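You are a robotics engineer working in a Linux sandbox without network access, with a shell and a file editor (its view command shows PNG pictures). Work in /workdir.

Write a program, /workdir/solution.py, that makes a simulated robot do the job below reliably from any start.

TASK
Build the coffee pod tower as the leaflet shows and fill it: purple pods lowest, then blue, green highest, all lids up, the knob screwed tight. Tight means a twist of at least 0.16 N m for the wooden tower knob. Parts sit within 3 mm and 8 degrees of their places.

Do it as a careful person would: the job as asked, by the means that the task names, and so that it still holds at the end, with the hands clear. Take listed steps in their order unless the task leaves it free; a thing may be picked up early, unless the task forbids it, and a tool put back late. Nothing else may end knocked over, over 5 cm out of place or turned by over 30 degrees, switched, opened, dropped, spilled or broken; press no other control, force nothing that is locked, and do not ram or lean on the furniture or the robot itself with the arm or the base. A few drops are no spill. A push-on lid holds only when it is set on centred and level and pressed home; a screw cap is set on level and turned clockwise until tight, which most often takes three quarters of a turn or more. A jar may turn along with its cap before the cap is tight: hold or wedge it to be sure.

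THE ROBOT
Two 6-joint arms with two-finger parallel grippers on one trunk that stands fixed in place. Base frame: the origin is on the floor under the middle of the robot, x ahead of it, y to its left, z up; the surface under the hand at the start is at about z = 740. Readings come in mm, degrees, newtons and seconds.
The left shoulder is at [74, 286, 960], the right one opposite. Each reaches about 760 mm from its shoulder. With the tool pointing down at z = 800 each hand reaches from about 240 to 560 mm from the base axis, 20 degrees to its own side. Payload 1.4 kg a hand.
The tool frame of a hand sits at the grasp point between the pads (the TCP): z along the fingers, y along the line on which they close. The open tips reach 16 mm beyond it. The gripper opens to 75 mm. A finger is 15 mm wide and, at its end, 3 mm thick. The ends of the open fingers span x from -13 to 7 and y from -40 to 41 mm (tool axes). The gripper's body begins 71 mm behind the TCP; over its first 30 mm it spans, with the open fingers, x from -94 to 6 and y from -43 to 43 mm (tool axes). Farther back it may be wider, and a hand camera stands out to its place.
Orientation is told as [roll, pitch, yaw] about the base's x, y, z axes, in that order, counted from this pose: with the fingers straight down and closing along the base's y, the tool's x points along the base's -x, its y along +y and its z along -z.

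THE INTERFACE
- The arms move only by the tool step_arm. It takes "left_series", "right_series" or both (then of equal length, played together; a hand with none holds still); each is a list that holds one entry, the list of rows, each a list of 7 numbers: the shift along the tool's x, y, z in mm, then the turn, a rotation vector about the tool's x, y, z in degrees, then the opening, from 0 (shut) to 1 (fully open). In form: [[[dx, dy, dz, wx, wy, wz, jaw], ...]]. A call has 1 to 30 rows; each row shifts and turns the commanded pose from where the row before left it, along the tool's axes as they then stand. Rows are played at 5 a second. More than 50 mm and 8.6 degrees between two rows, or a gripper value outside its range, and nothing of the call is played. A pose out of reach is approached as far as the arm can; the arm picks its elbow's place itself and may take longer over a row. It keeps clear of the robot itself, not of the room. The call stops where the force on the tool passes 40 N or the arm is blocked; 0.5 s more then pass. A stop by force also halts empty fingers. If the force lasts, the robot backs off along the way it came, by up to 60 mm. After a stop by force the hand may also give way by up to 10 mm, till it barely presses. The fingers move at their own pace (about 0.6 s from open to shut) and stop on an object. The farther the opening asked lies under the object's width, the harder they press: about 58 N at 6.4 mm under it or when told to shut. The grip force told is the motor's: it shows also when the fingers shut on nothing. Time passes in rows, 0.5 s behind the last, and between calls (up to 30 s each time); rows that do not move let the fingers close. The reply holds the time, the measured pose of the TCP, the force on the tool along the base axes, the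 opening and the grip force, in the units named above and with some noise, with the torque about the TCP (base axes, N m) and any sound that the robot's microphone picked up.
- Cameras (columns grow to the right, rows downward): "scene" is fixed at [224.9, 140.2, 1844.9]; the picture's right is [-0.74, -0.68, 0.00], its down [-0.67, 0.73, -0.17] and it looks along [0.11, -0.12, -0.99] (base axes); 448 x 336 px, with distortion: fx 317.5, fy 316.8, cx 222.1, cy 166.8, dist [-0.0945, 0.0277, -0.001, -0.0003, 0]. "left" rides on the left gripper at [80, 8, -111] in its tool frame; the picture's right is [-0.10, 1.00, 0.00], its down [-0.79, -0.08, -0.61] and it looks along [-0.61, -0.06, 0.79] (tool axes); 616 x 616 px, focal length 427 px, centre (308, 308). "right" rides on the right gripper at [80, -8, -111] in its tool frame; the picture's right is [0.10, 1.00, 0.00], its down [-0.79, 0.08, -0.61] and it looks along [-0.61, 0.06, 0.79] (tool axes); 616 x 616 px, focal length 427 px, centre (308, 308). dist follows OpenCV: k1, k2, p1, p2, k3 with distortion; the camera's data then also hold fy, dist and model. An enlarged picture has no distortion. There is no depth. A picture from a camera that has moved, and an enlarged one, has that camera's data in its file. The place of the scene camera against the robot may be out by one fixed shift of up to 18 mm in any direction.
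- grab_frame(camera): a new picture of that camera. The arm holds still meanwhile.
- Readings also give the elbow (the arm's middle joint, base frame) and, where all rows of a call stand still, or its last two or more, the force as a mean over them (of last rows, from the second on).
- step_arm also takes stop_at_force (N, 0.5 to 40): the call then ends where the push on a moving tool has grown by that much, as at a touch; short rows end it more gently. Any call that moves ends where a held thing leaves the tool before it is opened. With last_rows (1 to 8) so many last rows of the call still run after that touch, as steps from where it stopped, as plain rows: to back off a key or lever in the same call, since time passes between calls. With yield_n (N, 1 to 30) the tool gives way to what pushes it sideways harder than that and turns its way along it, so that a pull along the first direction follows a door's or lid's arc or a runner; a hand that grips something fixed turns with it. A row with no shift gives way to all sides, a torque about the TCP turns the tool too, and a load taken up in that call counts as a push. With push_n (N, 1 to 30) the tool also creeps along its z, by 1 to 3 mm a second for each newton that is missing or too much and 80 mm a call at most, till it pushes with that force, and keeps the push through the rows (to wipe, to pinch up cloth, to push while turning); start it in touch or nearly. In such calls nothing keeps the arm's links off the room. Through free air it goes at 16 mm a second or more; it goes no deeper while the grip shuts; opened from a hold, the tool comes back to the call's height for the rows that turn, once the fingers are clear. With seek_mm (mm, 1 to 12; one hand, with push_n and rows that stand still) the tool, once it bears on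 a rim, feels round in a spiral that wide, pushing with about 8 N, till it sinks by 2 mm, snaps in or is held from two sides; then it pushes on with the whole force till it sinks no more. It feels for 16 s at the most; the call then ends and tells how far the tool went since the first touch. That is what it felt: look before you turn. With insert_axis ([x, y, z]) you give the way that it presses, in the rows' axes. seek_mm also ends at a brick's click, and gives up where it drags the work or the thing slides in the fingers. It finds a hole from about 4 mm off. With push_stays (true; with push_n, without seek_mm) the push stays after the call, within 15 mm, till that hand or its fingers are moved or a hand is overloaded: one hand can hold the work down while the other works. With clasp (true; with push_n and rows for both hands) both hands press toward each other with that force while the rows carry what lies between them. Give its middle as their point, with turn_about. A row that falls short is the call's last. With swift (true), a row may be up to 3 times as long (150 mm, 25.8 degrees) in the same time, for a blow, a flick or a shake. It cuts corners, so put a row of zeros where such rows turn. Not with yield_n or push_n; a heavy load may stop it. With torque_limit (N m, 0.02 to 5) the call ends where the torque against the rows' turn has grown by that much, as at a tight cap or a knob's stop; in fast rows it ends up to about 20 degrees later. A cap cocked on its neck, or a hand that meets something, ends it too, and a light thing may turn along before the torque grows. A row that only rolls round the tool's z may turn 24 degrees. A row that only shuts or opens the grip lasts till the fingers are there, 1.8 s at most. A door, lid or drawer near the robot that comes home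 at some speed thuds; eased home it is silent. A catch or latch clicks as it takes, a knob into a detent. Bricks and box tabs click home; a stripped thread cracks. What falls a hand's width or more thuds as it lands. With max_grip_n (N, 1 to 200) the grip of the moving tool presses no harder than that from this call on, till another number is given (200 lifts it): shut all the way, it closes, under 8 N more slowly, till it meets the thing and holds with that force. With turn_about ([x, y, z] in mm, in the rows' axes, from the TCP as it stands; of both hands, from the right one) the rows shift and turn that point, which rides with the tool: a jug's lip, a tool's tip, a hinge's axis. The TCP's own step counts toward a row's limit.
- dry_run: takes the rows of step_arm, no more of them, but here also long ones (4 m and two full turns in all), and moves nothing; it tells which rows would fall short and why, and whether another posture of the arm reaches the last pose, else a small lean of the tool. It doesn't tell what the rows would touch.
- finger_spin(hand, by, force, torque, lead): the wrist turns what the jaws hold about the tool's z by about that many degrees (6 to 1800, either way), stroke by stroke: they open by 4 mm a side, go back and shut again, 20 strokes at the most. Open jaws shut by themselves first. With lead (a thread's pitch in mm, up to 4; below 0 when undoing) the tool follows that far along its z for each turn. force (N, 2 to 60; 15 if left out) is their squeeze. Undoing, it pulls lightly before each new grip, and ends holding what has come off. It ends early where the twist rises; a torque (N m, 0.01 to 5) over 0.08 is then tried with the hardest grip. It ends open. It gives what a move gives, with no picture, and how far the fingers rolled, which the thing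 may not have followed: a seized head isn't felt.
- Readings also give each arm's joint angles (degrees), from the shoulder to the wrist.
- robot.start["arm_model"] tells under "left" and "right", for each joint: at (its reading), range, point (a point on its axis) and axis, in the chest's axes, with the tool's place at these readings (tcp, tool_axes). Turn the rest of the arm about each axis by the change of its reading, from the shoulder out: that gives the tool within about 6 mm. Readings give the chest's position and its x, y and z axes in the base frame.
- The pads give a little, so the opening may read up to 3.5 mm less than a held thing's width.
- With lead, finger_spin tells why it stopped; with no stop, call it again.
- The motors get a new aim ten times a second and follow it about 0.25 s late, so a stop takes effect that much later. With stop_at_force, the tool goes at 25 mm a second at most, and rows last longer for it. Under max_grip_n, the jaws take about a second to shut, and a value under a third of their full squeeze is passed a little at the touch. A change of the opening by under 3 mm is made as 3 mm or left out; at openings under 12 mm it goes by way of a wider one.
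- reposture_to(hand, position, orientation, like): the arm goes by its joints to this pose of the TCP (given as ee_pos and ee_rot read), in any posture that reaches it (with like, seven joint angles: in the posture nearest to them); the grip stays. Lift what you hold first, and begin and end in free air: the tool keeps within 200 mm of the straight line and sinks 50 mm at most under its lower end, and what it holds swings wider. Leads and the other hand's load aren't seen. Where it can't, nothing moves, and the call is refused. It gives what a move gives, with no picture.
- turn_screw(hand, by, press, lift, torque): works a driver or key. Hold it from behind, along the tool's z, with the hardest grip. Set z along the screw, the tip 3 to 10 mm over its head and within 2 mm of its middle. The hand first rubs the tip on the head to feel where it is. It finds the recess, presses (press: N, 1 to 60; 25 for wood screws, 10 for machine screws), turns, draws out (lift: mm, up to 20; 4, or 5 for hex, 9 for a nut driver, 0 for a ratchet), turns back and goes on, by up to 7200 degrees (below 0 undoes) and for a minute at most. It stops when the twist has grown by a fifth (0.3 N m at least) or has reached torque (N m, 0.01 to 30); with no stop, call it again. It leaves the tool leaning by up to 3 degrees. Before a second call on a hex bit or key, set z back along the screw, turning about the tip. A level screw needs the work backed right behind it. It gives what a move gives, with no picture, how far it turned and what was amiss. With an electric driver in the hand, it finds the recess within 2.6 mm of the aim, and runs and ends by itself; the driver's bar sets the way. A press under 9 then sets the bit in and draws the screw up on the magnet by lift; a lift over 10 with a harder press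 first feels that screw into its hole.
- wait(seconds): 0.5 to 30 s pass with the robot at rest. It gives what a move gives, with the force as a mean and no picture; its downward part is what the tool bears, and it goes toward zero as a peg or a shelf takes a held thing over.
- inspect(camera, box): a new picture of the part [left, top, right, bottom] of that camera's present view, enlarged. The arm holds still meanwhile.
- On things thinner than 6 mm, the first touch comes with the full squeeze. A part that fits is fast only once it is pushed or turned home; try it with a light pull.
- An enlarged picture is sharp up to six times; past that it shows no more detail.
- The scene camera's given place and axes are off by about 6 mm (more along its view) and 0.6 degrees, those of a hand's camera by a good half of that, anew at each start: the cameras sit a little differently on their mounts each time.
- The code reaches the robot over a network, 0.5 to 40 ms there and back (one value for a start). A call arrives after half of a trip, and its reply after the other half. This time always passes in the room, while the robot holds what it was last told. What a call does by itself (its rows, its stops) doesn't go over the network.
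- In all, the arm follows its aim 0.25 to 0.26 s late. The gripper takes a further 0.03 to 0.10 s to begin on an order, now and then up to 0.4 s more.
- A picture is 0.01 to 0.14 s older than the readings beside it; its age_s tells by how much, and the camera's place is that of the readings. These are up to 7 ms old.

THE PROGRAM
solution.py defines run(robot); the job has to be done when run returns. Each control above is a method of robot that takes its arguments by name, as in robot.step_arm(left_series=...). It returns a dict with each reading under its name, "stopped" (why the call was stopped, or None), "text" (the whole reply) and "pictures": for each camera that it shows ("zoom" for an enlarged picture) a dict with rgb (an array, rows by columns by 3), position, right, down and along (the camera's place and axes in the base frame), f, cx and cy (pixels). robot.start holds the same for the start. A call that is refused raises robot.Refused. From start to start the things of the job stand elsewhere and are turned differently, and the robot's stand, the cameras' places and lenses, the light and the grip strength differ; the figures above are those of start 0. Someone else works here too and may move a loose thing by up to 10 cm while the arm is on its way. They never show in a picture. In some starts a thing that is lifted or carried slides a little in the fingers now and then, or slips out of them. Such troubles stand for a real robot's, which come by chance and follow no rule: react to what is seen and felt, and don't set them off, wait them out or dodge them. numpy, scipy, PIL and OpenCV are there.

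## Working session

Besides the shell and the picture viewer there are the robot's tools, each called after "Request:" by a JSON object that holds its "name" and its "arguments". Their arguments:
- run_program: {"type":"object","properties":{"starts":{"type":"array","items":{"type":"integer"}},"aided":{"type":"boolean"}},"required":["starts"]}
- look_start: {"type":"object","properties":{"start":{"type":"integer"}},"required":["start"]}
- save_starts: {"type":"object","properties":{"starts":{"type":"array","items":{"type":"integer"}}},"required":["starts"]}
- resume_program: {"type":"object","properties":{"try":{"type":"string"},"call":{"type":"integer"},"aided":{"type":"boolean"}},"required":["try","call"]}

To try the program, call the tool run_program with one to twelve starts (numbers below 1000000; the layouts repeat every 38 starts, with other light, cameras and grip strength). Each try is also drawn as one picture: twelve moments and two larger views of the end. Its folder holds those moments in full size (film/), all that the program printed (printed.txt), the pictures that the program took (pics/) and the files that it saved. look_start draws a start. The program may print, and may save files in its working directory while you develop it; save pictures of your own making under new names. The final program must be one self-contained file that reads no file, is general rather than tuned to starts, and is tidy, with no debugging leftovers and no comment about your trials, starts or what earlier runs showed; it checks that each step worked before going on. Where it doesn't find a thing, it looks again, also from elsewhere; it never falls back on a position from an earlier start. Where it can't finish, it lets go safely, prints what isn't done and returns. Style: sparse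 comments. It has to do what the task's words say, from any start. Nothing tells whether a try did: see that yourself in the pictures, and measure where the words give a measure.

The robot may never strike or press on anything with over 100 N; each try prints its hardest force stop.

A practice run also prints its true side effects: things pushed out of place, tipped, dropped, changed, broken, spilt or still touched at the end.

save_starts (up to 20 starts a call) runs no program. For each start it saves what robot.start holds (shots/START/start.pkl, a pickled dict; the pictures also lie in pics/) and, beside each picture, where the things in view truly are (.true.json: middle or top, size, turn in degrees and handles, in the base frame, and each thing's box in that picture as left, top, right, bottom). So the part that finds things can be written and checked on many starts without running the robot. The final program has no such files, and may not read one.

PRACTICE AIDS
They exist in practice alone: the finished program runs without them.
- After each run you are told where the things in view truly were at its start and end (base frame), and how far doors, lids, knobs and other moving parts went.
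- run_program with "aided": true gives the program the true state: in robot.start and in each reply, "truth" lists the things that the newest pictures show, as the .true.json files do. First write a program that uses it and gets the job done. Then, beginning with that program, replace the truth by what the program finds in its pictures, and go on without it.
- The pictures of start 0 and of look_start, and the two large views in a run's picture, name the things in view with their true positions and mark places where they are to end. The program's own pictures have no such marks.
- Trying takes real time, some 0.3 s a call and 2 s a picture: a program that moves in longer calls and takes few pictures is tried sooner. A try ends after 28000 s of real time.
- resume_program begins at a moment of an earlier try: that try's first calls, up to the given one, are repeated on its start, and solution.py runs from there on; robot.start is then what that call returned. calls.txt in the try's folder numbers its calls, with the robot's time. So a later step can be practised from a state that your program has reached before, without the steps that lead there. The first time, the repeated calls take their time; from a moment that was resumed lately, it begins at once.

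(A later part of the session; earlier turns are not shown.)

```bash
cd /workdir && cat src/f_job.py
```

```text
# How a part is held: the height on it, the tool's point there, opening, force, the part's width and the tool's tilts.
Grasp = namedtuple('Grasp', 'height point opening force width tilts')
GRASP = {
    'pod': Grasp(43, (-2, 0, 0), 64, 12, 49.6, (0, -10, -20, -30, -40)),
    'sleeve': Grasp(33, (0, 0, 5), 36, 15, 19.1, (-20, -30, -40)),
    'washer': Grasp(2.5, (1.5, 0, 13), 44, 15, 24.8, (0, -10, -20)),
    'knob': Grasp(21, (1, 0, 4), 54, 30, 33.8, (0, -10, -20)),
    'tier': Grasp(3, (7, 0, 16), 56, 200, 44.2, (-40,)),
}
Plan = namedtuple('Plan', 'cost arm thing hold index')
YAWS = np.arange(-180, 180, 10.)
HOVER = 50.
# Bearing, radius, twist and tilt of the first pictures, all taken from above the post.
SURVEY = [(-25, 280, 0, 0), (-52, 290, -12, 0), (-48, 400, 25, -18), (-15, 400, -25, -18), (-25, 220, 35, 5),
          (5, 280, 0, 0), (15, 400, 20, -18), (35, 300, -40, 0), (15, 220, 10, 5), (58, 250, 0, 2)]
# Outward and sideways shifts by which a part feels for its hole.
FEEL = [(0, 0), (-2.5, 0), (2.5, 0), (0, 2.2), (0, -2.2), (-4.5, 0)]
# How a load may have sunk, tipped and turned in the fingers.
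SLIPS = [(0, 0, 0), (0, 0, 2.5), (0, 0, -2.5), (4, 0, 0), (0, 6, 0), (0, -6, 0), (8, 0, 0), (0, 13, 0), (0, -13, 0), (4, 8, 0), (4, -8, 0), (13, 0, 0)]
ANGLES = [(-105, 0), (-60, 0), (-45, -30), (0, -40), (45, -30), (0, 20), (60, 0), (105, 0)]


def grips(thing):
    """Sets of stances from which the thing can be taken; within a set it comes to sit alike in the hand."""
    grasp = GRASP[thing.kind]
    if thing.kind == 'tier':
        rings = seats(thing, grasp.height)
        yaws = bearing(thing.p - rings) + np.arange(-45, 46, 15)[:, None]
        return [stances(rings + 2.5 * heading(yaw), grasp.point, yaw, tilt) for yaw in yaws for tilt in grasp.tilts]
    return [stances(thing.point(grasp.height), grasp.point, YAWS, tilt) for tilt in grasp.tilts]


def landings(load, target):
    """Stances that bring the load to the target."""
    tilt = deg(np.arctan2(load.R[0, 2], -load.R[2, 2]))
    if load.kind == 'tier':
        return stances(target.p, load.p, bearing(target.R[:, 0]) - bearing(aim(0, tilt) @ load.R[:, 0]) + np.arange(0, 360, 90), tilt)
    return stances(target.p, load.p, YAWS, tilt)


class Job:
    def __init__(self, robot):
        self.robot = robot
        self.arms = self.left, self.right = [Planner(robot, name) for name in ('left', 'right')]
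        self.loose, self.tower, self.lost = [], [], []
        self.ground = self.site = None
        self.out = list(self.arms)
        self.doubt = self.tight = False
        self.rng = np.random.default_rng(0)

    # What is known

    def foot(self):
        return next((thing for thing in self.tower + self.loose if thing.kind == 'foot'), None)

    def solids(self, but=None):
        solids = [solid for thing in self.tower + self.loose if thing is not but for solid in thing.solids()]
        return solids if self.foot() else solids + [(*AREA.mean(0), 900, TIP - 4)]

    def missing(self):
        return Counter(PARTS) - Counter(str(thing) for thing in self.tower + self.loose + [arm.load for arm in self.arms])

    def top(self):
        """The highest tier, or the foot, with what stands on it."""
        return self.tower[max(k for k, thing in enumerate(self.tower) if thing.kind in ('foot', 'tier')):]

    def threaded(self, thing):
        return bool(self.tower) and apart(thing.p, self.tower[0].p) < 12

    def places(self, kind):
        """Where the next part of this kind belongs."""
        top, foot = self.top(), self.tower[0]
        if kind == 'pod':
            return [Thing(kind, p) for p in seats(top[0], DISC) if all(apart(p, thing.p) > 20 for thing in top)]
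        below = [thing for thing in top if thing.kind != 'pod'][-1]
        return [Thing(kind, at(foot.p, below.p[2] + (16 if below is foot else below.height)), foot.R)]

    def hinders(self, p, thing):
        """Whether the thing at p would be in the way of the foot or of the work at the tower."""
        foot = self.foot()
        way = np.linspace(foot.p, foot.p if self.tower else self.site, 15)
        return apart(p[..., None, :], way).min(-1) < foot.radius + thing.radius + (26 if thing.height > 30 else 6)

    # Moving and looking

    def park(self, arm):
        arm.travel(arm.unpolar([65 * arm.side, 200, 1010, 0, 0]), self.solids())
        self.out.remove(arm)

    def move(self, arm, stance):
        for other in [other for other in self.out if other is not arm]:
            self.park(other)
        self.out = [arm]
        arm.travel(stance, self.solids())

    def look(self, arm, p=None, *wishes):
        """A picture from where the arm is, or of the point p."""
        if p is not None:
            self.move(arm, arm.viewpoint(p, self.solids(), *wishes))
        arm.play([], rest=1)
        held = [arm.load.set_in(*arm.tool())] if arm.load else []
        return View(arm, self.robot.grab_frame(camera=arm.name)['pictures'][arm.name], self.tower + self.loose + held)

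    def explore(self):
        survey = Survey(self.arms)
        for arm in self.arms:
            arm.anchor()
        for arm in self.arms:
            for angle, radius, twist, tilt in SURVEY:
                self.move(arm, arm.unpolar([angle * arm.side, radius, 1000, twist * arm.side, tilt]))
                survey.add(self.look(arm))
        survey.calibrate()
        survey.review()
        survey.calibrate()
        self.loose = survey.things()
        self.search('foot', 'tier')
        self.ground = Ground(survey.views, self.loose)
        Planner.rear = self.ground.back + 25
        for arm in self.arms[::-1]:
            things = sorted((thing for thing in self.loose if thing.kind in ('pod', 'tier')), key=lambda thing: abs(apart(thing.p, arm.base) - 340))
            for k, angles in enumerate(ANGLES):
                view = self.look(arm, things[k % 2].point(20), *angles, 210)
                survey.add(view)
                self.refresh(view)
        survey.calibrate()
        self.loose = survey.things()
        self.search(*PARTS)

    def fresh(self, view, name, but=None, **where):
        """Things of this name in the view that aren't on the map."""
        found = [thing for thing in view.find(name.split()[-1], **where) if str(thing) == name]
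        return [thing for thing in found if not any(thing.same(other) for other in self.tower + self.loose if other is not but)
                and (not self.ground or thing.p[0] < self.ground.back + 40)]

    def refresh(self, view, wanted=None):
        """Follows up the loose things in view that have been moved, and the wanted one to the millimetre."""
        for thing in list(self.loose):
            fitted, seen, share = view.follow(thing, CLOSE[thing.kind])
            if seen > .3 and share > .5:
                if thing is wanted:
                    thing.take_pose(fitted)
            elif seen > .5 or thing is wanted:
                view.things.remove(thing)
                found = self.fresh(view, str(thing), thing, near=thing.p, within=130)
                if found:
                    thing.take_pose(min(found, key=lambda other: apart(other.p, thing.p)))
                    thing.take_pose(view.follow(thing, CLOSE[thing.kind])[0])
                elif thing is wanted:
                    self.loose.remove(thing)
                    self.lost.append(thing.p)
                    raise Trouble(f'the {thing} is not where it was')
                view.things.append(thing)

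    def search(self, *needed):
        """Looks round the places where things were lost, and all over the table for what is needed."""
        grid = [np.array([x, y, 0.]) for k, x in enumerate((330, 530)) for y in np.arange(-400, 700, 175)[::1 - 2 * k]]
        points = [p + d for p in self.lost for d in (0, *70 * heading(np.array([0, 120, 240])))]
        close = len(points)
        self.lost = []
        for k, p in enumerate(points + [p + self.rng.uniform(-50, 50, 3) for p in 2 * grid]):
            if not self.missing() or k >= close and not Counter(needed) - Counter(map(str, self.loose)):
                break
            arm = min(self.arms, key=lambda arm: apart(p, arm.base))
            try:
                view = self.look(arm, at(p, TABLE), self.rng.uniform(-45, 45), 0, 270)
            except Trouble:
                continue
            self.refresh(view)
            for name, count in self.missing().items():
                self.loose += self.fresh(view, name)[:count]

    def align(self, view):
        """How far the top of the tower seems shifted in this view; None where it doesn't show well."""
        top = self.top()
        fitted = view.fit(top, (3, 3, 1.5, .05, .05, .3), (7, 4, 2))
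        seen, share = np.transpose([view.match(thing) for thing in fitted])
        if seen.sum() > .3 and seen @ share > .45 * seen.sum():
            return fitted[-1].p - top[-1].p

    # Planning

    def entry(self, target):
        """How far above the target a part first meets what takes it."""
        return TIP - target.p[2] if self.threaded(target) else 9.

    def landing(self, arm, load, targets):
        """Cost, stance and target of the best way to set the load down."""
        ways = []
        for target in targets:
            # The post ends in the hand before a sleeve is down; from there the sleeve slides.
            short = max(TIP - 96 - target.p[2], 0) if load.kind == 'sleeve' and self.threaded(target) else 0
            options = lifted(landings(load, target), short)
            cost, k = arm.rate(options, self.solids(), GRASP[load.kind].opening, self.entry(target) - short + 22)
            ways.append((cost, lifted(options[k], -short), target))
        return min(ways, key=lambda way: way[0])

    def plan(self, thing, targets):
        """The best way to bring the thing to one of the targets with one grip."""
        best, opening = Plan(np.inf, None, thing, 0, 0), GRASP[thing.kind].opening
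        for arm in self.arms:
            for hold, options in enumerate(grips(thing)):
                p, R = pose(options)
                tips = np.array([p + R @ [x, y * (opening / 2 + 2), 16] for x in (-5, 7) for y in (-1, 0, 1)])
                rim = np.maximum(self.ground.rim(tips), 4 * (tips[..., 2] - TABLE - 13)).min(0)
                cost, k = arm.rate(options, self.solids(thing), opening, self.rise(thing), np.clip(8 - rim, 0, None) / 2)
                if cost < best.cost:
                    cost += self.landing(arm, thing.seen_from(*pose(options[k])), targets)[0]
                    if cost < best.cost:
                        best = Plan(cost, arm, thing, hold, k)
        return best

    def rise(self, thing):
        return max(HOVER, self.entry(thing) + 22)

    def spots(self, thing, arms):
        """Free places for the thing that are handy for these arms, the best first."""
        points = self.ground.points[::3, ::3].reshape(-1, 3).copy()
        points[:, 2] = self.ground.level(points)
        free = np.min([apart(points, other.p) - other.radius for other in self.loose + self.tower if other is not thing], 0) - thing.radius
        cost = np.clip(45 - free, 0, None) / 15 + np.clip(170 - apart(points, self.site), 0, None) / 25
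        for arm in arms:
            cost += np.square((apart(points, arm.base) - 350) / 120)
        good = (self.ground.room(points) > thing.radius + 8) & (free > 14) & ~self.hinders(points, thing) & (apart(points, thing.p) > 40)
        chosen = []
        for p in points[good][np.argsort(cost[good])]:
            if len(chosen) < 12 and all(apart(p, other.p) > 35 for other in chosen):
                chosen.append(Thing(thing.kind, p, turn(2, rad(bearing(thing.R[:, 0]))), thing.colour))
        return chosen

    def relay(self, things, targets=None):
        """A plan and a spot by way of which one of the things can get to the targets."""
        for thing in things:
            for spot in self.spots(thing, self.arms):
                if not targets or self.plan(spot, targets).arm:
                    plan = self.plan(thing, [spot])
                    if plan.arm:
                        return plan, spot
        raise Trouble(f'there is no way to move the {things[0]}')

    # Handling

    def holds(self, arm):
        if arm.load and arm.opening() < .6 * GRASP[arm.load.kind].width:
            self.lost.append(arm.load.set_in(*arm.tool()).p)
            arm.load = None
            arm.grip(40)
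        return bool(arm.load)

    def keeps(self, arm):
        load = arm.load
        if not self.holds(arm):
            raise Trouble(f'the {load} has slipped out')

    def take(self, plan):
        _, arm, thing, hold, index = plan
        grasp, planned = GRASP[thing.kind], thing.p
        arm.grip(grasp.opening, 200)
        if thing.kind == 'tier':
            self.refresh(self.look(arm, thing.point(10), 0, -10, 200), thing)
        if apart(planned, thing.p) < 8:
            self.move(arm, lifted(grips(thing)[hold][index], HOVER))
            arm.trim(1.5, tries=2)
            self.refresh(self.look(arm), thing)
        if apart(planned, thing.p) >= 8:
            raise Trouble(f'the {thing} has been moved')
        p, R = pose(grips(thing)[hold][index])
        arm.go(p + HOVER * UP, R)
        if arm.sink(p, R) > 5:
            arm.go(p + HOVER * UP, R)
            raise Trouble(f'the fingers met something over the {thing}')
        if abs(arm.grip(0, grasp.force) - grasp.width) > 3:
            arm.grip(grasp.opening)
            arm.go(p + HOVER * UP, R)
            raise Trouble(f'the {thing} is not held properly')
        now, axes = arm.tool()
        arm.load = thing.seen_from(now + axes[:, 1] * ((p - now) @ axes[:, 1]), axes)
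        self.loose.remove(thing)
        arm.go(p + self.rise(thing) * UP, R, 14)

    def gauge(self, view):
        """How the load sits in the hand, if the picture shows that."""
        arm, best, least = view.arm, None, .42
        p, R = arm.tool(view.q)
        pads = R @ GRASP[arm.load.kind].point
        for drop, tilt, yaw in SLIPS:
            if least < .68 and (arm.load.kind == 'tier' or not yaw):
                swing = turn(2, rad(yaw)) @ spin(tilt * R[:, 1])
                guess = arm.load.set_in(p + pads - swing @ pads - drop * UP, swing @ R)
                held, _, share = view.follow(guess, (3, 3, 3, 2, 2, 2), [(5, 3, 2), (10, 7, 4, 3, 2)])
                if share > least:
                    best, least = held.seen_from(p, R), share + .02
        return best

    def sight(self, arm, hover, target):
        """How far the post stands from its place, as it shows while the hand moves across it."""
        lines, loads = [], []
        for side in (1, -1, 0):
            options = hover + side * np.arange(80, -1, -10)[:, None] * [*heading(hover[3] + 90), 0, 0]
            stance = options[np.argmax(arm.reach(options) > 3)]
            if lines:
                arm.go(*pose(stance))
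            else:
                self.move(arm, stance)
            arm.trim(2, True, 2 - len(lines) % 2)
< truncated lines 307-330 >
... = self.sight(arm, hover, target)
        else:
            self.move(arm, hover)
            arm.trim(1.5, True, 3)
            self.keeps(arm)
            view = self.look(arm)
            arm.load = self.gauge(view) or arm.load
            shift = self.align(view) if in_tower else None
        R = arm.tool()[1]
        R = spin(deg(np.cross(R @ arm.load.R[:, 2], target.R[:, 2]))) @ R
        if target.kind == 'tier':
            R = turn(2, rad(wrap(bearing(target.R[:, 0]) - bearing(R @ arm.load.R[:, 0]), 90))) @ R
        return target.p + (0 if shift is None else shift) - R @ arm.load.p, R

    def enter(self, arm, p, R, depth):
        """Feels round p, where the load meets what takes it, till it goes in; returns where it did."""
        side = at(R[:, 1], 0)
        for k, (out, across) in enumerate(FEEL):
            q = p + out * np.cross(side, UP) + across * side
            arm.go(q + (12 if k else 22) * UP, R)
            arm.sink(q + 4 * UP, R)
            arm.trim()
            if arm.sink(q - (depth + .5) * UP, R, 4, 4) < depth / 2 + .5:
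                return q
            arm.go(at(arm.tool(arm.goal)[0], p[2] + 10), R)
        raise Trouble(f'the {arm.load} did not go in')

    def square(self, arm, p, R, taper):
        """Works the tier over the post's taper, keeping each small shift or twist that lets it sink deeper."""
        side = at(R[:, 1], 0)
        moves = cycle([(-1.7, 0, 0), (1.7, 0, 0), (0, 0, 4), (0, 0, -4), (0, 1.4, 0), (0, -1.4, 0)])
        move, best, least = np.zeros(3), np.zeros(3), np.inf
        for k in range(15):
            out, across, twist = best + move
            axes = turn(2, rad(twist)) @ R
            q = p + out * np.cross(side, UP) + across * side + (R - axes) @ arm.load.p
            if k:
                arm.go(at(q, taper + 13), axes, 8)
            arm.sink(at(q, taper + 4), axes)
            arm.trim(.4)
            left = arm.sink(at(q, taper - 14), axes, 3, 4)
            if left < 3:
                return
            if left < least - .8:
                best, least = best + move, left
                if k:
                    continue
            move = np.array(next(moves))
        raise Trouble('the tier does not go onto the square of the post')

    def lower(self, arm, target, p, R):
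        """Brings the load down as far as the hand can."""
        entry, kind = self.entry(target), target.kind
        p = self.enter(arm, p + entry * UP, R, 4.5 if kind == 'knob' else 9) - entry * UP
        if kind == 'tier':
            self.square(arm, p, R, p[2] + entry - 20)
        if kind in ('tier', 'sleeve', 'washer'):
            arm.slide(p[2] - .5 + (kind == 'sleeve') * max(entry - 96, 0), 15)

    def put(self, arm, targets, in_tower=False):
        """Sets the load down at one of the targets, and returns that one."""
        load = arm.load
        cost, stance, target = self.landing(arm, load, targets)
        if np.isinf(cost):
            raise Trouble(f'the {load} cannot be set down')
        rise = self.entry(target) + 22
        p, R = self.exact(arm, lifted(stance, rise), target, in_tower)
        try:
            if in_tower:
                self.doubt = True
                self.lower(arm, target, p, R)
                self.doubt = False
            else:
                arm.go(p + rise * UP, R)
                arm.sink(p - .5 * UP, R)
            self.keeps(arm)
            arm.load = None
            arm.grip(GRASP[load.kind].opening)
        finally:
            now, axes = arm.tool(arm.goal)
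            arm.go(at(now, p[2] + rise), axes)
        return Thing(load.kind, target.p, target.R, load.colour)

    def shelve(self, plan, spot):
        self.take(plan)
        self.loose.append(self.put(plan.arm, [spot]))

    def unload(self):
        for arm in self.arms:
            if self.holds(arm):
                self.loose.append(self.put(arm, self.spots(arm.load.set_in(*arm.tool()), [arm])))

    def confirm(self, arm, target):
        """Looks whether the part sits in its place, and notes where it is."""
        kind = target.kind
        wishes = [None] * (kind in ('pod', 'washer', 'knob')) + [(0, -10, 220), (45, -10, 220), (-45, -10, 220)]
        self.loose.append(target)
        for wish in wishes:
            view = self.look(arm, target.point(target.height), *wish) if wish else self.look(arm)
            shift = None if kind == 'tier' else self.align(view)
            expected = target.p + (0 if shift is None else shift)
            spread = {'pod': (3, 3, 2, 3, 3, .01), 'tier': (4, 4, 2, .3, .3, 3), 'knob': (2, 2, 5, 3, 3, .01)}.get(kind, (2, 2, 2, .5, .5, .01))
            for dz in np.arange(6 * (kind == 'knob'), self.entry(target), 6):
                fitted, seen, share = view.follow(target.moved(expected + dz * UP), spread)
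                if seen > .3 and share > .55:
                    off = fitted.p - expected
                    if kind == 'tier' and abs(off[2]) < 4:
                        self.shift_tower(target, fitted)
                        target.p, target.R = at(fitted.p, target.p[2]), turn(2, rad(bearing(fitted.R[:, 0])))
                    elif norm(off[:2]) < 3 and abs(off[2]) < (11 if kind == 'knob' else 3) and fitted.lean() < (10 if kind == 'knob' else 6):
                        target.p = target.p + at(off, 0) * (kind == 'pod')
                    else:
                        target.p, target.R = target.p + off, fitted.R
                        raise Trouble(f'the {target} sits wrongly')
                    self.tower.append(self.loose.pop())
                    return
        self.lost.append(self.loose.pop().p)
        raise Trouble(f'the {target} is not in its place')

    # The foot

    def at_post(self, p, twist=0., back=0., tilt=-40.):
        yaw = bearing(p - self.left.base) + twist
        return np.array([*at(p - back * heading(yaw), TIP - 57), yaw, tilt])

    def reach_post(self, foot):
        arm, planned = self.left, foot.p
        arm.grip(44, 200)
        self.move(arm, self.at_post(foot.p, 0, 70, -25))
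        self.refresh(self.look(arm), foot)
        if apart(planned, foot.p) > 8:
            raise Trouble('the foot has been moved')
        arm.go(*pose(self.at_post(foot.p, 0, 30)), 12)
        arm.trim(2, True, 3)
        arm.go(*pose(self.at_post(foot.p)), 12)
        arm.trim(.8)

    def leave_post(self, p):
        self.left.grip(44)
        self.left.go(*pose(self.at_post(p)), 12)
        self.left.go(*pose(self.at_post(p, 0, 70, -25)), 14)

    def carry_foot(self, foot):
        """Takes the foot by its post and sets it down where both arms can work at it."""
        arm = self.left
        self.reach_post(foot)
        try:
            if not POST - 1.5 < arm.grip(0, 200) < 1.5 * POST:
                raise Trouble('the post is not between the fingers')
            start = pose(self.at_post(foot.p))
            arm.go(start[0] + 35 * UP, start[1], 8)
            arm.trim(4, True, 4)
            for p in np.linspace(foot.p, self.site, int(apart(foot.p, self.site) / 45) + 2)[1:]:
                arm.steer(*arm.tool(arm.goal), .5)
                arm.go(*pose(lifted(self.at_post(p), 35)), 10)
            arm.trim(2, True, 3)
            lag = arm.lag
            for part in np.linspace(.8, 0, 5):
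                arm.lag = lag * min(2 * part, 1)
                arm.go(*pose(lifted(self.at_post(self.site), max(70 * part - 35, 0))), 3)
        finally:
            foot.p = at(arm.tool()[0], TABLE)
            self.leave_post(foot.p)

    def feel_post(self, foot):
        """Tells by the post's width in four directions how its faces are turned."""
        arm, yaws, widths = self.left, [], []
        self.reach_post(foot)
        for twist in (-33, -11, 11, 33):
            arm.go(*pose(self.at_post(foot.p, twist)), 14)
            arm.trim(.8)
            widths.append(arm.grip(0, 15))
            yaws.append(bearing(arm.tool()[1][:, 1]))
            arm.grip(30)
        self.leave_post(foot.p)
        angles = np.arange(0, 90, .25)
        misses = POST * np.abs(heading(np.array(yaws) - angles[:, None])).sum(-1) - widths
        best = misses.std(1).argmin()
        if np.abs(misses[best]).max() > 1.2:
            raise Trouble('the post does not feel square')
        foot.R = turn(2, rad(angles[best]))

    def choose_site(self):
        points = self.ground.points.reshape(-1, 3)
        room = self.ground.room(points)
        good = (self.ground.outside(points) > 0) & (room > 82) & (apart(points, self.left.base) > 300)
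        if not good.any():
            raise Trouble('there is no room for the tower')
        self.site = at(points[good][np.argmin(points[good, 0] - self.ground.rim(points[good]))], TABLE)

    # The steps

    def set_foot(self):
        self.unload()
        self.search('foot')
        foot = self.foot()
        if not foot:
            raise Trouble('the foot is not to be found')
        self.refresh(self.look(self.left, foot.point(10), 0, -10, 260), foot)
        strays = [thing for thing in self.loose if thing is not foot and self.hinders(thing.p, thing)]
        if strays:
            self.shelve(*self.relay(strays))
        elif apart(foot.p, self.site) > 14:
            self.carry_foot(foot)
        else:
            self.feel_post(foot)
            self.refresh(self.look(self.left), foot)
            foot.p = self.site = at(foot.p, TABLE)
            self.loose.remove(foot)
            self.tower.append(foot)

    def add(self, name):
        targets = self.places(name.split()[-1])
        arm = next((arm for arm in self.arms if self.holds(arm)), None)
        if not arm or str(arm.load) != name or np.isinf(self.landing(arm, arm.load, targets)[0]):
            self.unload()
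            self.search(name)
            things = [thing for thing in self.loose if str(thing) == name]
            if not things:
                raise Trouble(f'no {name} is to be found')
            things = [thing for thing in things if thing.p[2] > TABLE + 12] or things
            plan = min((self.plan(thing, targets) for thing in things), key=lambda plan: plan.cost + apart(plan.thing.p, self.site) / 150)
            if not plan.arm:
                return self.shelve(*self.relay(sorted(things, key=lambda thing: apart(thing.p, self.site)), targets))
            self.take(plan)
            arm = plan.arm
        self.confirm(arm, self.put(arm, targets, True))

    def tighten(self):
        """Turns the knob clockwise, stroke by stroke, till it is down and twice withstands the twist."""
        arm, knob = self.left, self.tower[-1]
        twists = np.linspace(60, -60, 31)
        arcs = [stances(knob.point(23), (1, 0, 0), bearing(knob.p - arm.base) + twists, tilt) for tilt in (-10, -15, -20, -25)]
        reach = arm.reach(lifted(np.array(arcs), 12))
        k = np.argmax((reach > 4).sum(1))
        arc = arcs[k][reach[k] > 4]
        arm.grip(50, 200)
        self.move(arm, lifted(arc[0], 32))
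        height, stops = 7., 0
        for _ in range(45):
            arm.trim(1)
            view = self.look(arm)
            self.tower.pop()
            shift = self.align(view)
            self.tower.append(knob)
            shift = np.zeros(3) if shift is None else shift
            fitted, _, share = view.follow(knob.moved(knob.p + shift + height * UP), (1, 1, 2, 1, 1, .01))
            if share > .5:
                height = np.clip(fitted.p[2] - knob.p[2] - shift[2], 0, 9)
            if stops >= 2 and height < 2.5:
                arm.go(*pose(lifted(arc[0], 32)))
                self.tight = True
                return
            way = arc + [*shift + (height - 4) * UP, 0, 0]
            arm.sink(*pose(way[0]))
            arm.trim()
            if abs(arm.grip(0, 200) - GRASP['knob'].width) > 3:
                arm.grip(50)
                raise Trouble('the knob is not between the fingers')
            try:
                arm.play(arm.solve(*pose(lifted(way[1:], -1))), torque_limit=.25)
                stops = 0
            except Trouble:
                stops += 1
            arm.grip(50)
            done = np.abs(wrap(way[:, 3] - arm.stance()[3])).argmin()
            arm.play(arm.solve(*pose(lifted(way[:done + 1:2][::-1], 4))))
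        raise Trouble('the knob does not get tight')

    def locate(self):
        """Finds the tower again where it may have been pushed."""
        self.unload()
        top = self.top()
        if top[0].kind == 'foot':
            self.loose, self.tower, self.doubt = self.loose + self.tower, [], False
            return
        for wishes in ((0, -10, 240), (40, -10, 290), (-40, -10, 350)):
            view = self.look(self.left, top[0].point(20), *wishes)
            view.things, best, least = [], None, .5
            for p in [top[0].p] + view.spot('disc', top[0].p[2], top[0].p, 130)[:2]:
                for yaw in (0, 10, -10, 20, -20, 30, -30, 40, -40):
                    if least < .7:
                        group = [thing.seen_from(top[0].p, np.eye(3)).set_in(p, turn(2, rad(yaw))) for thing in top]
                        view.things = view.fit(group, (5, 5, .5, .05, .05, 5), (9, 5, 3, 2))
                        seen, share = np.transpose([view.match(thing) for thing in view.things])
                        if seen @ share > least * seen.sum():
                            best, least = view.things[0], seen @ share / seen.sum()
            if best:
                return self.shift_tower(top[0], best)
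        raise Trouble('the tower is not to be found')

    def shift_tower(self, part, fitted):
        """Moves the whole tower on the map so that this part of it stands as fitted."""
        p, R = at(part.p, 0), turn(2, rad(wrap(bearing(fitted.R[:, 0]) - bearing(part.R[:, 0]), 90)))
        for thing in self.tower:
            thing.take_pose(thing.seen_from(p, np.eye(3)).set_in(at(fitted.p, 0), R))
        self.site, self.doubt = self.tower[0].p, False

    def step(self):
        if not self.tower:
            self.set_foot()
        elif self.doubt:
            self.locate()
        elif len(self.tower) < len(PARTS):
            self.add(PARTS[len(self.tower)])
        else:
            self.tighten()

    def build(self):
        height = attempts = 0
        while not self.tight:
            try:
                self.step()
            except (Trouble, self.robot.Refused) as trouble:
                print(f'Trying again: {trouble}')
            attempts += 1
            if len(self.tower) > height:
                height, attempts, self.left.shunned, self.right.shunned = len(self.tower), 0, [], []
            if attempts > 20:
                raise Trouble('it failed too often')
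        for arm in list(self.out):
            self.park(arm)

    def work(self):
        self.explore()
        self.choose_site()
        self.build()


def run(robot):
    job = Job(robot)
    try:
        job.work()
    except (Trouble, robot.Refused) as trouble:
        print(f'Not finished ({trouble})')
```

```bash
cd /workdir && sed -n 292,335p src/f_job.py; cat src/dbg.py; cat res.py; cat vw.py; cat off.py; cat t13.py
```

```text
                if share > least:
                    best, least = held.seen_from(p, R), share + .02
        return best

    def sight(self, arm, hover, target):
        """How far the post stands from its place, as it shows while the hand moves across it."""
        lines, loads = [], []
        for side in (1, -1, 0):
            options = hover + side * np.arange(80, -1, -10)[:, None] * [*heading(hover[3] + 90), 0, 0]
            stance = options[np.argmax(arm.reach(options) > 3)]
            if lines:
                arm.go(*pose(stance))
            else:
                self.move(arm, stance)
            arm.trim(2, True, 2 - len(lines) % 2)
            self.keeps(arm)
            view = self.look(arm)
            load = self.gauge(view)
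            loads += [load] * bool(load)
            view.hide((load or arm.load).set_in(*arm.tool()).skin())
            self.doubt = True
            lines.append(view.post(self.tower[0], target.p[2]))
            self.doubt = False
        if not loads:
            self.doubt = True
            raise Trouble(f'the {arm.load} sits badly in the hand')
        loads = [load for load in loads if norm(load.p - loads[-1].p) < 1.5]
        arm.load = arm.load.moved(np.mean([load.p for load in loads], 0), Rot.from_matrix([load.R for load in loads]).mean().as_matrix())
        across, offsets = map(np.array, zip(*lines))
        shift = np.linalg.solve(across.T @ across + .005 * np.eye(3), across.T @ offsets)
        if norm(shift) > 12 or np.abs(across @ shift - offsets).max() > 2:
            self.doubt = True
            raise Trouble('the post is not where it was')
        return shift + .6 * across[-1] * (offsets[-1] - across[-1] @ shift)

    def exact(self, arm, hover, target, in_tower):
        """The tool's pose that brings the load to the target, as both show from above it."""
        if in_tower and target.kind in ('tier', 'sleeve'):
            shift = self.sight(arm, hover, target)
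        else:
            self.move(arm, hover)
            arm.trim(1.5, True, 3)
            self.keeps(arm)
            view = self.look(arm)


import pickle, traceback, time
np.set_printoptions(precision=1, suppress=True, linewidth=200)
NAMES = {'pod tower foot': 'foot', 'black tier': 'tier', 'chrome sleeve': 'sleeve'}
class Spy:
    def __init__(s, r): s.r = r; s.start = r.start; s.Refused = r.Refused; s.n = 0; s.f = open('spy.txt', 'w'); s.truth = []; s.pic = None; s.t = 0
    def note(s, *a):
        s.f.write('## ' + ' '.join(map(str, a)) + '\n'); s.f.flush()
    def __getattr__(s, name):
        def call(**k):
            o = getattr(s.r, name)(**k); s.n += 1; h = 'right' if 'right_series' in k or k.get('hand') == 'right' else 'left'
            rows = k.get(h + '_series', [[]])[0]
            if name == 'grab_frame': s.truth = o.get('truth', []); s.pic = o['pictures'][k['camera']]
            t = f"{s.n} {name} {h[0]} rows {len(rows)} {np.sum(rows,0)[:6] if rows else ''} jaw {rows[-1][6] if rows else 0:.2f} { {a:b for a,b in k.items() if 'series' not in a} or '' }"
            if h + '_ee_pos' in o and name != 'grab_frame':
                s.t = o['time']; a = JOB[0].arms[h == 'right'] if JOB else None
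                t += f" t {o['time']} F {o[h+'_force']} T {o[h+'_ft_torque'][2]} open {o[h+'_opening']} {o[h+'_gripper_force']} "
                if a:
                    keep = a.reply; a.reply = o; p, R = a.tool(); a.reply = keep; t += f"p {p} "
                t += str([l for l in o['text'].split('\n') if not l.startswith(('left_', 'right_', 'left joints allow', 'right joints allow', 'chest', 'time', 'stops so'))] or '')
            s.f.write(t + '\n'); s.f.flush(); return o
        return call
JOB, LOG = [], []
def tup(t): return (t.kind, t.p.copy(), t.R.copy(), t.colour)
def show(x):
    if isinstance(x, Thing): return f'<{x} {x.p} lean {x.lean():.1f} yaw {bearing(x.R[:,0]):.1f}>'
    if isinstance(x, Plan): return f'plan({x.cost:.1f} {x.arm and x.arm.name} {show(x.thing)} {x.arm and x.arm.polar(grips(x.thing)[x.hold][x.index])})'
    if isinstance(x, Arm): return x.name
    if isinstance(x, View): return 'view'
    if isinstance(x, (list, tuple)): return '(' + ', '.join(show(y) for y in x[:6]) + ')'
    if isinstance(x, np.ndarray) and x.shape == (3, 3): return 'R'
    if isinstance(x, (float, np.floating)): return f'{x:.2f}'
    return str(x)
def trace(cls, name, enter=True):
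    f = getattr(cls, name)
    def g(self, *a, **k):
        spy = JOB[0].robot
        if enter: spy.note('>', name, show(a))
        try: r = f(self, *a, **k)
        except Exception as e: spy.note('!', name, repr(e)); raise
        if r is not None: spy.note('<', name, show(r))
        return r
    setattr(cls, name, g)
for n in ('take', 'put', 'confirm', 'search', 'carry_foot', 'feel_post', 'add', 'tighten', 'exact', 'lower', 'relay', 'sight', 'enter', 'locate', 'gauge', 'square'): trace(Job, n)
trace(Job, 'align', False); trace(Arm, 'sink'); trace(Arm, 'slide'); trace(View, 'post', False)
_look = Job.look
def look(self, arm, *a):
    v = _look(self, arm, *a); spy = self.robot; k = len(LOG)
    LOG.append(dict(n=spy.n, arm=arm.name, q=v.q, opening=v.opening, x=arm.x.copy(), fitted=arm.fitted, mount=arm.mount, base=arm.base, f=spy.pic['f'], truth=spy.truth,
                    things=[tup(t) for t in v.things], tower=len(self.tower), held=bool(arm.load), fits=[]))
    v.log = LOG[-1]; cv2.imwrite(f'v{k:03d}.png', spy.pic['rgb'][..., ::-1]); spy.note('view', k, arm.polar(arm.stance())); return v
Job.look = look
_follow = View.follow
def follow(self, thing, *a):
    r = _follow(self, thing, *a)
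    if r[1] > 0 and hasattr(self, 'log') and self.log is LOG[-1]:
        self.log['fits'].append((tup(thing), tup(r[0]), r[1], r[2]))
        if JOB[0].site is not None and (norm(thing.point(thing.height / 2) - self.arm.tool(self.q)[0]) < 75 or thing.p[2] > TABLE + 10 or thing.kind == 'foot' or r[1] > .5 > r[2]):
            JOB[0].robot.note('   follow', show(r[0]), 'moved', r[0].p - thing.p, f'seen {r[1]:.2f} share {r[2]:.2f}')
    return r
View.follow = follow
_step = Job.step
def step(self):
    state = dict(n=self.robot.n, step=len(self.tower), loose=[tup(t) for t in self.loose], tower=[tup(t) for t in self.tower], site=self.site, ground={k: v for k, v in self.ground.__dict__.items() if k != 'points'}, rear=Planner.rear,
                 out=[a.name for a in self.out], arms=[{k: v for k, v in a.__dict__.items() if k not in ('robot', 'reply', 'load')} for a in self.arms], loads=[a.load and tup(a.load) for a in self.arms],
                 doubt=self.doubt, lost=list(self.lost))
    STATES.append(pickle.loads(pickle.dumps(state))); self.robot.note('STATE', len(STATES) - 1, 'tower', state['step'], 'call', self.robot.n, 't', self.robot.t, 'cpu', round(time.process_time()))
    try: return _step(self)
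    except Exception as e:
        print(f'[state {len(STATES) - 1} tower {len(self.tower)} call {self.robot.n} view {len(LOG)}]', end=' '); TROUBLES.append(1)
        if len(TROUBLES) > CAP: print(e); raise RuntimeError('debug cap')
        raise
TROUBLES, CAP = [], 5
Job.step = step
STATES = []
_run = run
_init = Job.__init__
def init(self, robot):
    _init(self, robot); JOB[:] = [self]
Job.__init__ = init
def run(robot):
    spy = Spy(robot); TROUBLES.clear(); LOG.clear(); STATES.clear(); JOB.clear()
    try: _run(spy)
    except Exception: print(traceback.format_exc()[-900:])
    finally:
        pickle.dump((LOG, STATES), open('log.pkl', 'wb')); print('calls', spy.n, 'views', len(LOG), 'time', spy.t, 'cpu', round(time.process_time()), 'tower', len(JOB[0].tower))

def restore(self, robot, state):
    JOB[:] = [self]; self.robot = robot; self.arms = []
    for d in state['arms']:
        a = Planner.__new__(Planner); a.__dict__.update(d); a.robot, a.reply, a.load = robot, robot.start, None; self.arms.append(a)
    self.left, self.right = self.arms
    self.loose, self.tower, self.lost = [Thing(*t) for t in state['loose']], [Thing(*t) for t in state['tower']], []
    self.site, Planner.rear, self.tries, self.rng = state['site'], state['rear'], 0, np.random.default_rng(0)
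    self.ground = Ground.__new__(Ground); self.ground.__dict__.update(state['ground']); self.out = [a for a in self.arms if a.name in state['out']]
    g = self.ground; n = np.int32((AREA[1] - AREA[0]) / 4)[::-1]
    g.points = at(AREA[0], TABLE + 2) + 4 * np.stack([*np.indices(n)[::-1], np.zeros(n)], -1)
    robot.n = state['n']
    self.doubt, self.tight, self.lost = state.get('doubt', False), False, state.get('lost', [])
    for a, l in zip(self.arms, state.get('loads', [None, None])): a.load = l and Thing(*l)
def resume(self): self.build()
"""python res.py RUN STATE [extra files]: builds solution.py that resumes from this state."""
import pickle,sys,glob,base64,subprocess,zlib,os
run=glob.glob(f'/workdir/runs/{sys.argv[1]}*')[0]
st=pickle.load(open(run+'/states.pkl','rb'))[int(sys.argv[2])] if os.path.exists(run+'/states.pkl') else pickle.load(open(run+'/log.pkl','rb'))[1][int(sys.argv[2])]
st['ground']={k:v for k,v in st['ground'].items() if k!='points'}
if os.environ.get('NEWCAL'):
    X=pickle.load(open('view/cal.pkl','rb'))[0]
    for a in st['arms']: a['x']=X[a['name']]
open('src/state.py','w').write(f"import base64, zlib\nSTATE = pickle.loads(zlib.decompress(base64.b64decode({base64.b64encode(zlib.compress(pickle.dumps(st)))!r})))\nJob.__init__ = lambda self, robot: restore(self, robot, STATE)\nJob.work = resume\n")
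subprocess.run(['./mk.sh','src/dbg.py','src/state.py',*sys.argv[3:]]); print(os.path.basename(run),'call',st['n'],st['step'])
from off import *
def views(run):
    run=glob.glob(f'/workdir/runs/{run}*')[0]; LOG,ST=pickle.load(open(run+'/log.pkl','rb'))
    def get(k):
        l=LOG[k]; a=Planner.__new__(Planner); a.x=l['x']; a.mount=l['mount']; a.base=l['base']; a.side=np.sign(a.base[1]); a.fitted=l['fitted']; a.name=l['arm']; a.joints=lambda:l['q']; a.opening=lambda:l['opening']
        v=View(a,dict(rgb=cv2.imread(f'{run}/v{k:03d}.png')[...,::-1],f=l['f'],cx=308,cy=308),[Thing(*t) for t in l['things']]); v.log=l; return v
    return get,LOG,ST
if __name__=='__main__':
    get,LOG,ST=views(sys.argv[1]); ims=[]; ks=list(map(int,sys.argv[2:])); sc=1.5 if len(ks)<=4 else 1
    for k in ks:
        v=get(k); F=v.log['fits']
        im=draw(v,[Thing(*f[1]) for f in F[-25:] if f[3]>.5],sc,col=(0,255,0)); draw(v,[Thing(*f[1]) for f in F[-25:] if f[3]<=.5],sc,im=im); ims.append(im)
    mont(ims,'/workdir/view/m.png',2 if len(ks)<=4 else 3,1,labels=ks)
import pickle,sys,glob,time,os
for f in ('a_kin','b_arm','c_plan','d_see','e_map','f_job'):
    if os.path.exists(f'/workdir/src/{f}.py'): exec(compile(open(f'/workdir/src/{f}.py').read(),f'/workdir/src/{f}.py','exec'))
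from mont import mont
np.set_printoptions(precision=2,suppress=True,linewidth=220)
class Rb: pass
def load(path):
    D=pickle.load(open(path,'rb')); r=Rb(); r.start=D['start']; A={h:Planner(r,h) for h in ('left','right')}; V=[]
    for l in D['log']:
        if 'cam' in l:
            if l['cam']=='scene' or l['box'] is not None: continue
            l=dict(arm=l['cam'],reply=l['o'],pic=l['pic'],truth=l['o2']['truth'])
        a=A[l['arm']]; a.reply=l['reply']; v=View(a,l['pic']); v.truth=l['truth']; V.append(v)
    return D,A,V
def draw(v,things,scale=1.5,rows=430,col=(0,0,255),im=None):
    if im is None: im=cv2.resize(np.uint8(v.image[:rows,:,::-1]*(.6+.4*v.free[:rows,:,None])),None,fx=scale,fy=scale,interpolation=cv2.INTER_CUBIC)
    for t in things:
        P=t.p+contour(t,v.p)[0]@t.R.T
        for uv in v.project(P): cv2.circle(im,tuple(np.int32(np.clip((uv+.5)*scale-.5,-1e4,1e4)*16)),12,col,-1,cv2.LINE_AA,4)
    return im
def survey(path):
    D,A,V=load(path); S=Survey([A['left'],A['right']])
    for v in V: S.add(v)
    return D,A,V,S
def devlog(path,s=0):
    g={}; exec(open('/workdir/src/cal.py').read(),g); r=Rb(); r.start=pickle.load(open(f'/workdir/shots/{s}/start.pkl','rb')); A={}
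    for h in ('left','right'):
        a=A[h]=Planner(r,h); x,mp,mR=g['CAL'][s,h]; a.x=np.array(x); a.mount=(np.array(mp),np.array(mR)); a.fitted=True
    V=[]
    for l in pickle.load(open(path,'rb')):
        a=A[l['arm']]; a.joints=lambda l=l:l['q']; a.opening=lambda l=l:l['open']; v=View(a,l['pic']); v.tag=l['tag']; v.truth=l['truth']; v.tool=l['tool']; V.append(v)
    return V
from off import *
import re
D=pickle.load(open('runs/025_start1/body.pkl','rb')); C=Counter(); H=[];F=[]
for name,base,nv,S,Q,t in D:
    m=re.search(r'\(row (\d+): ([^;]*); short by ([\d.]+)',t)
    if not m: C[t[:25]]+=1; F.append((name,base,Q)); continue
    k=int(m[1])-1-nv; C[m[2],k>0]+=1
    if k>0 and 'body' in m[2]:
        f=min(float(m[3])/12,1); H.append((name,base,Q[k]+f*(Q[k-1]-Q[k]),S[k]))
        F.append((name,base,Q[:k]))
print(C)
def parts(name,base,q):
    side=np.sign(base[1]); p,R,J,W=forward(base,q); fing,body=hand_points(75,side)
    cam=body[:,0]>60
    el,kn,wr=J[1],J[2],J[3]
    return dict(fing=(p+fing@R.T,0),body=(p+body[~cam]@R.T,0),cam=(p+body[cam]@R.T,0),wrist=(np.array([wr+W@[x,0,10] for x in (0,30,58)]),42),fore=(np.array([kn+t*(el-kn) for t in np.arange(0,.9,.12)]),42))
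def sd(P,lo,hi):
    d=np.maximum(lo-P,P-hi); return norm(np.maximum(d,0),axis=1)+np.minimum(d.max(1),0)
PH=[parts(*h[:3]) for h in H]
def res(x,full=False):
    lo,hi=np.array([-200,-x[1],x[2]]),np.array([x[0],x[1],x[3]]); out=[]
    for p,h in zip(PH,H):
        d={k:sd(P,lo,hi).min()-r for k,(P,r) in p.items()}; d['col']=min(gap(P[None],[(*h[1][:2],80,h[1][2]+30)],r)[0] for k,(P,r) in p.items())
        out.append(d if full else min(v for k,v in d.items() if k!='col'))
    return out
x=least_squares(res,[160,420,850,900],loss='cauchy',f_scale=5).x; print(x)
for h,d in sorted(zip(H,res(x,True)),key=lambda a:min(v for k,v in a[1].items() if k!='col')):
    k=min((k for k in d if k!='col'),key=d.get); print(h[0],h[3],k,'%.0f'%d[k],'col %.0f'%d['col'])
```

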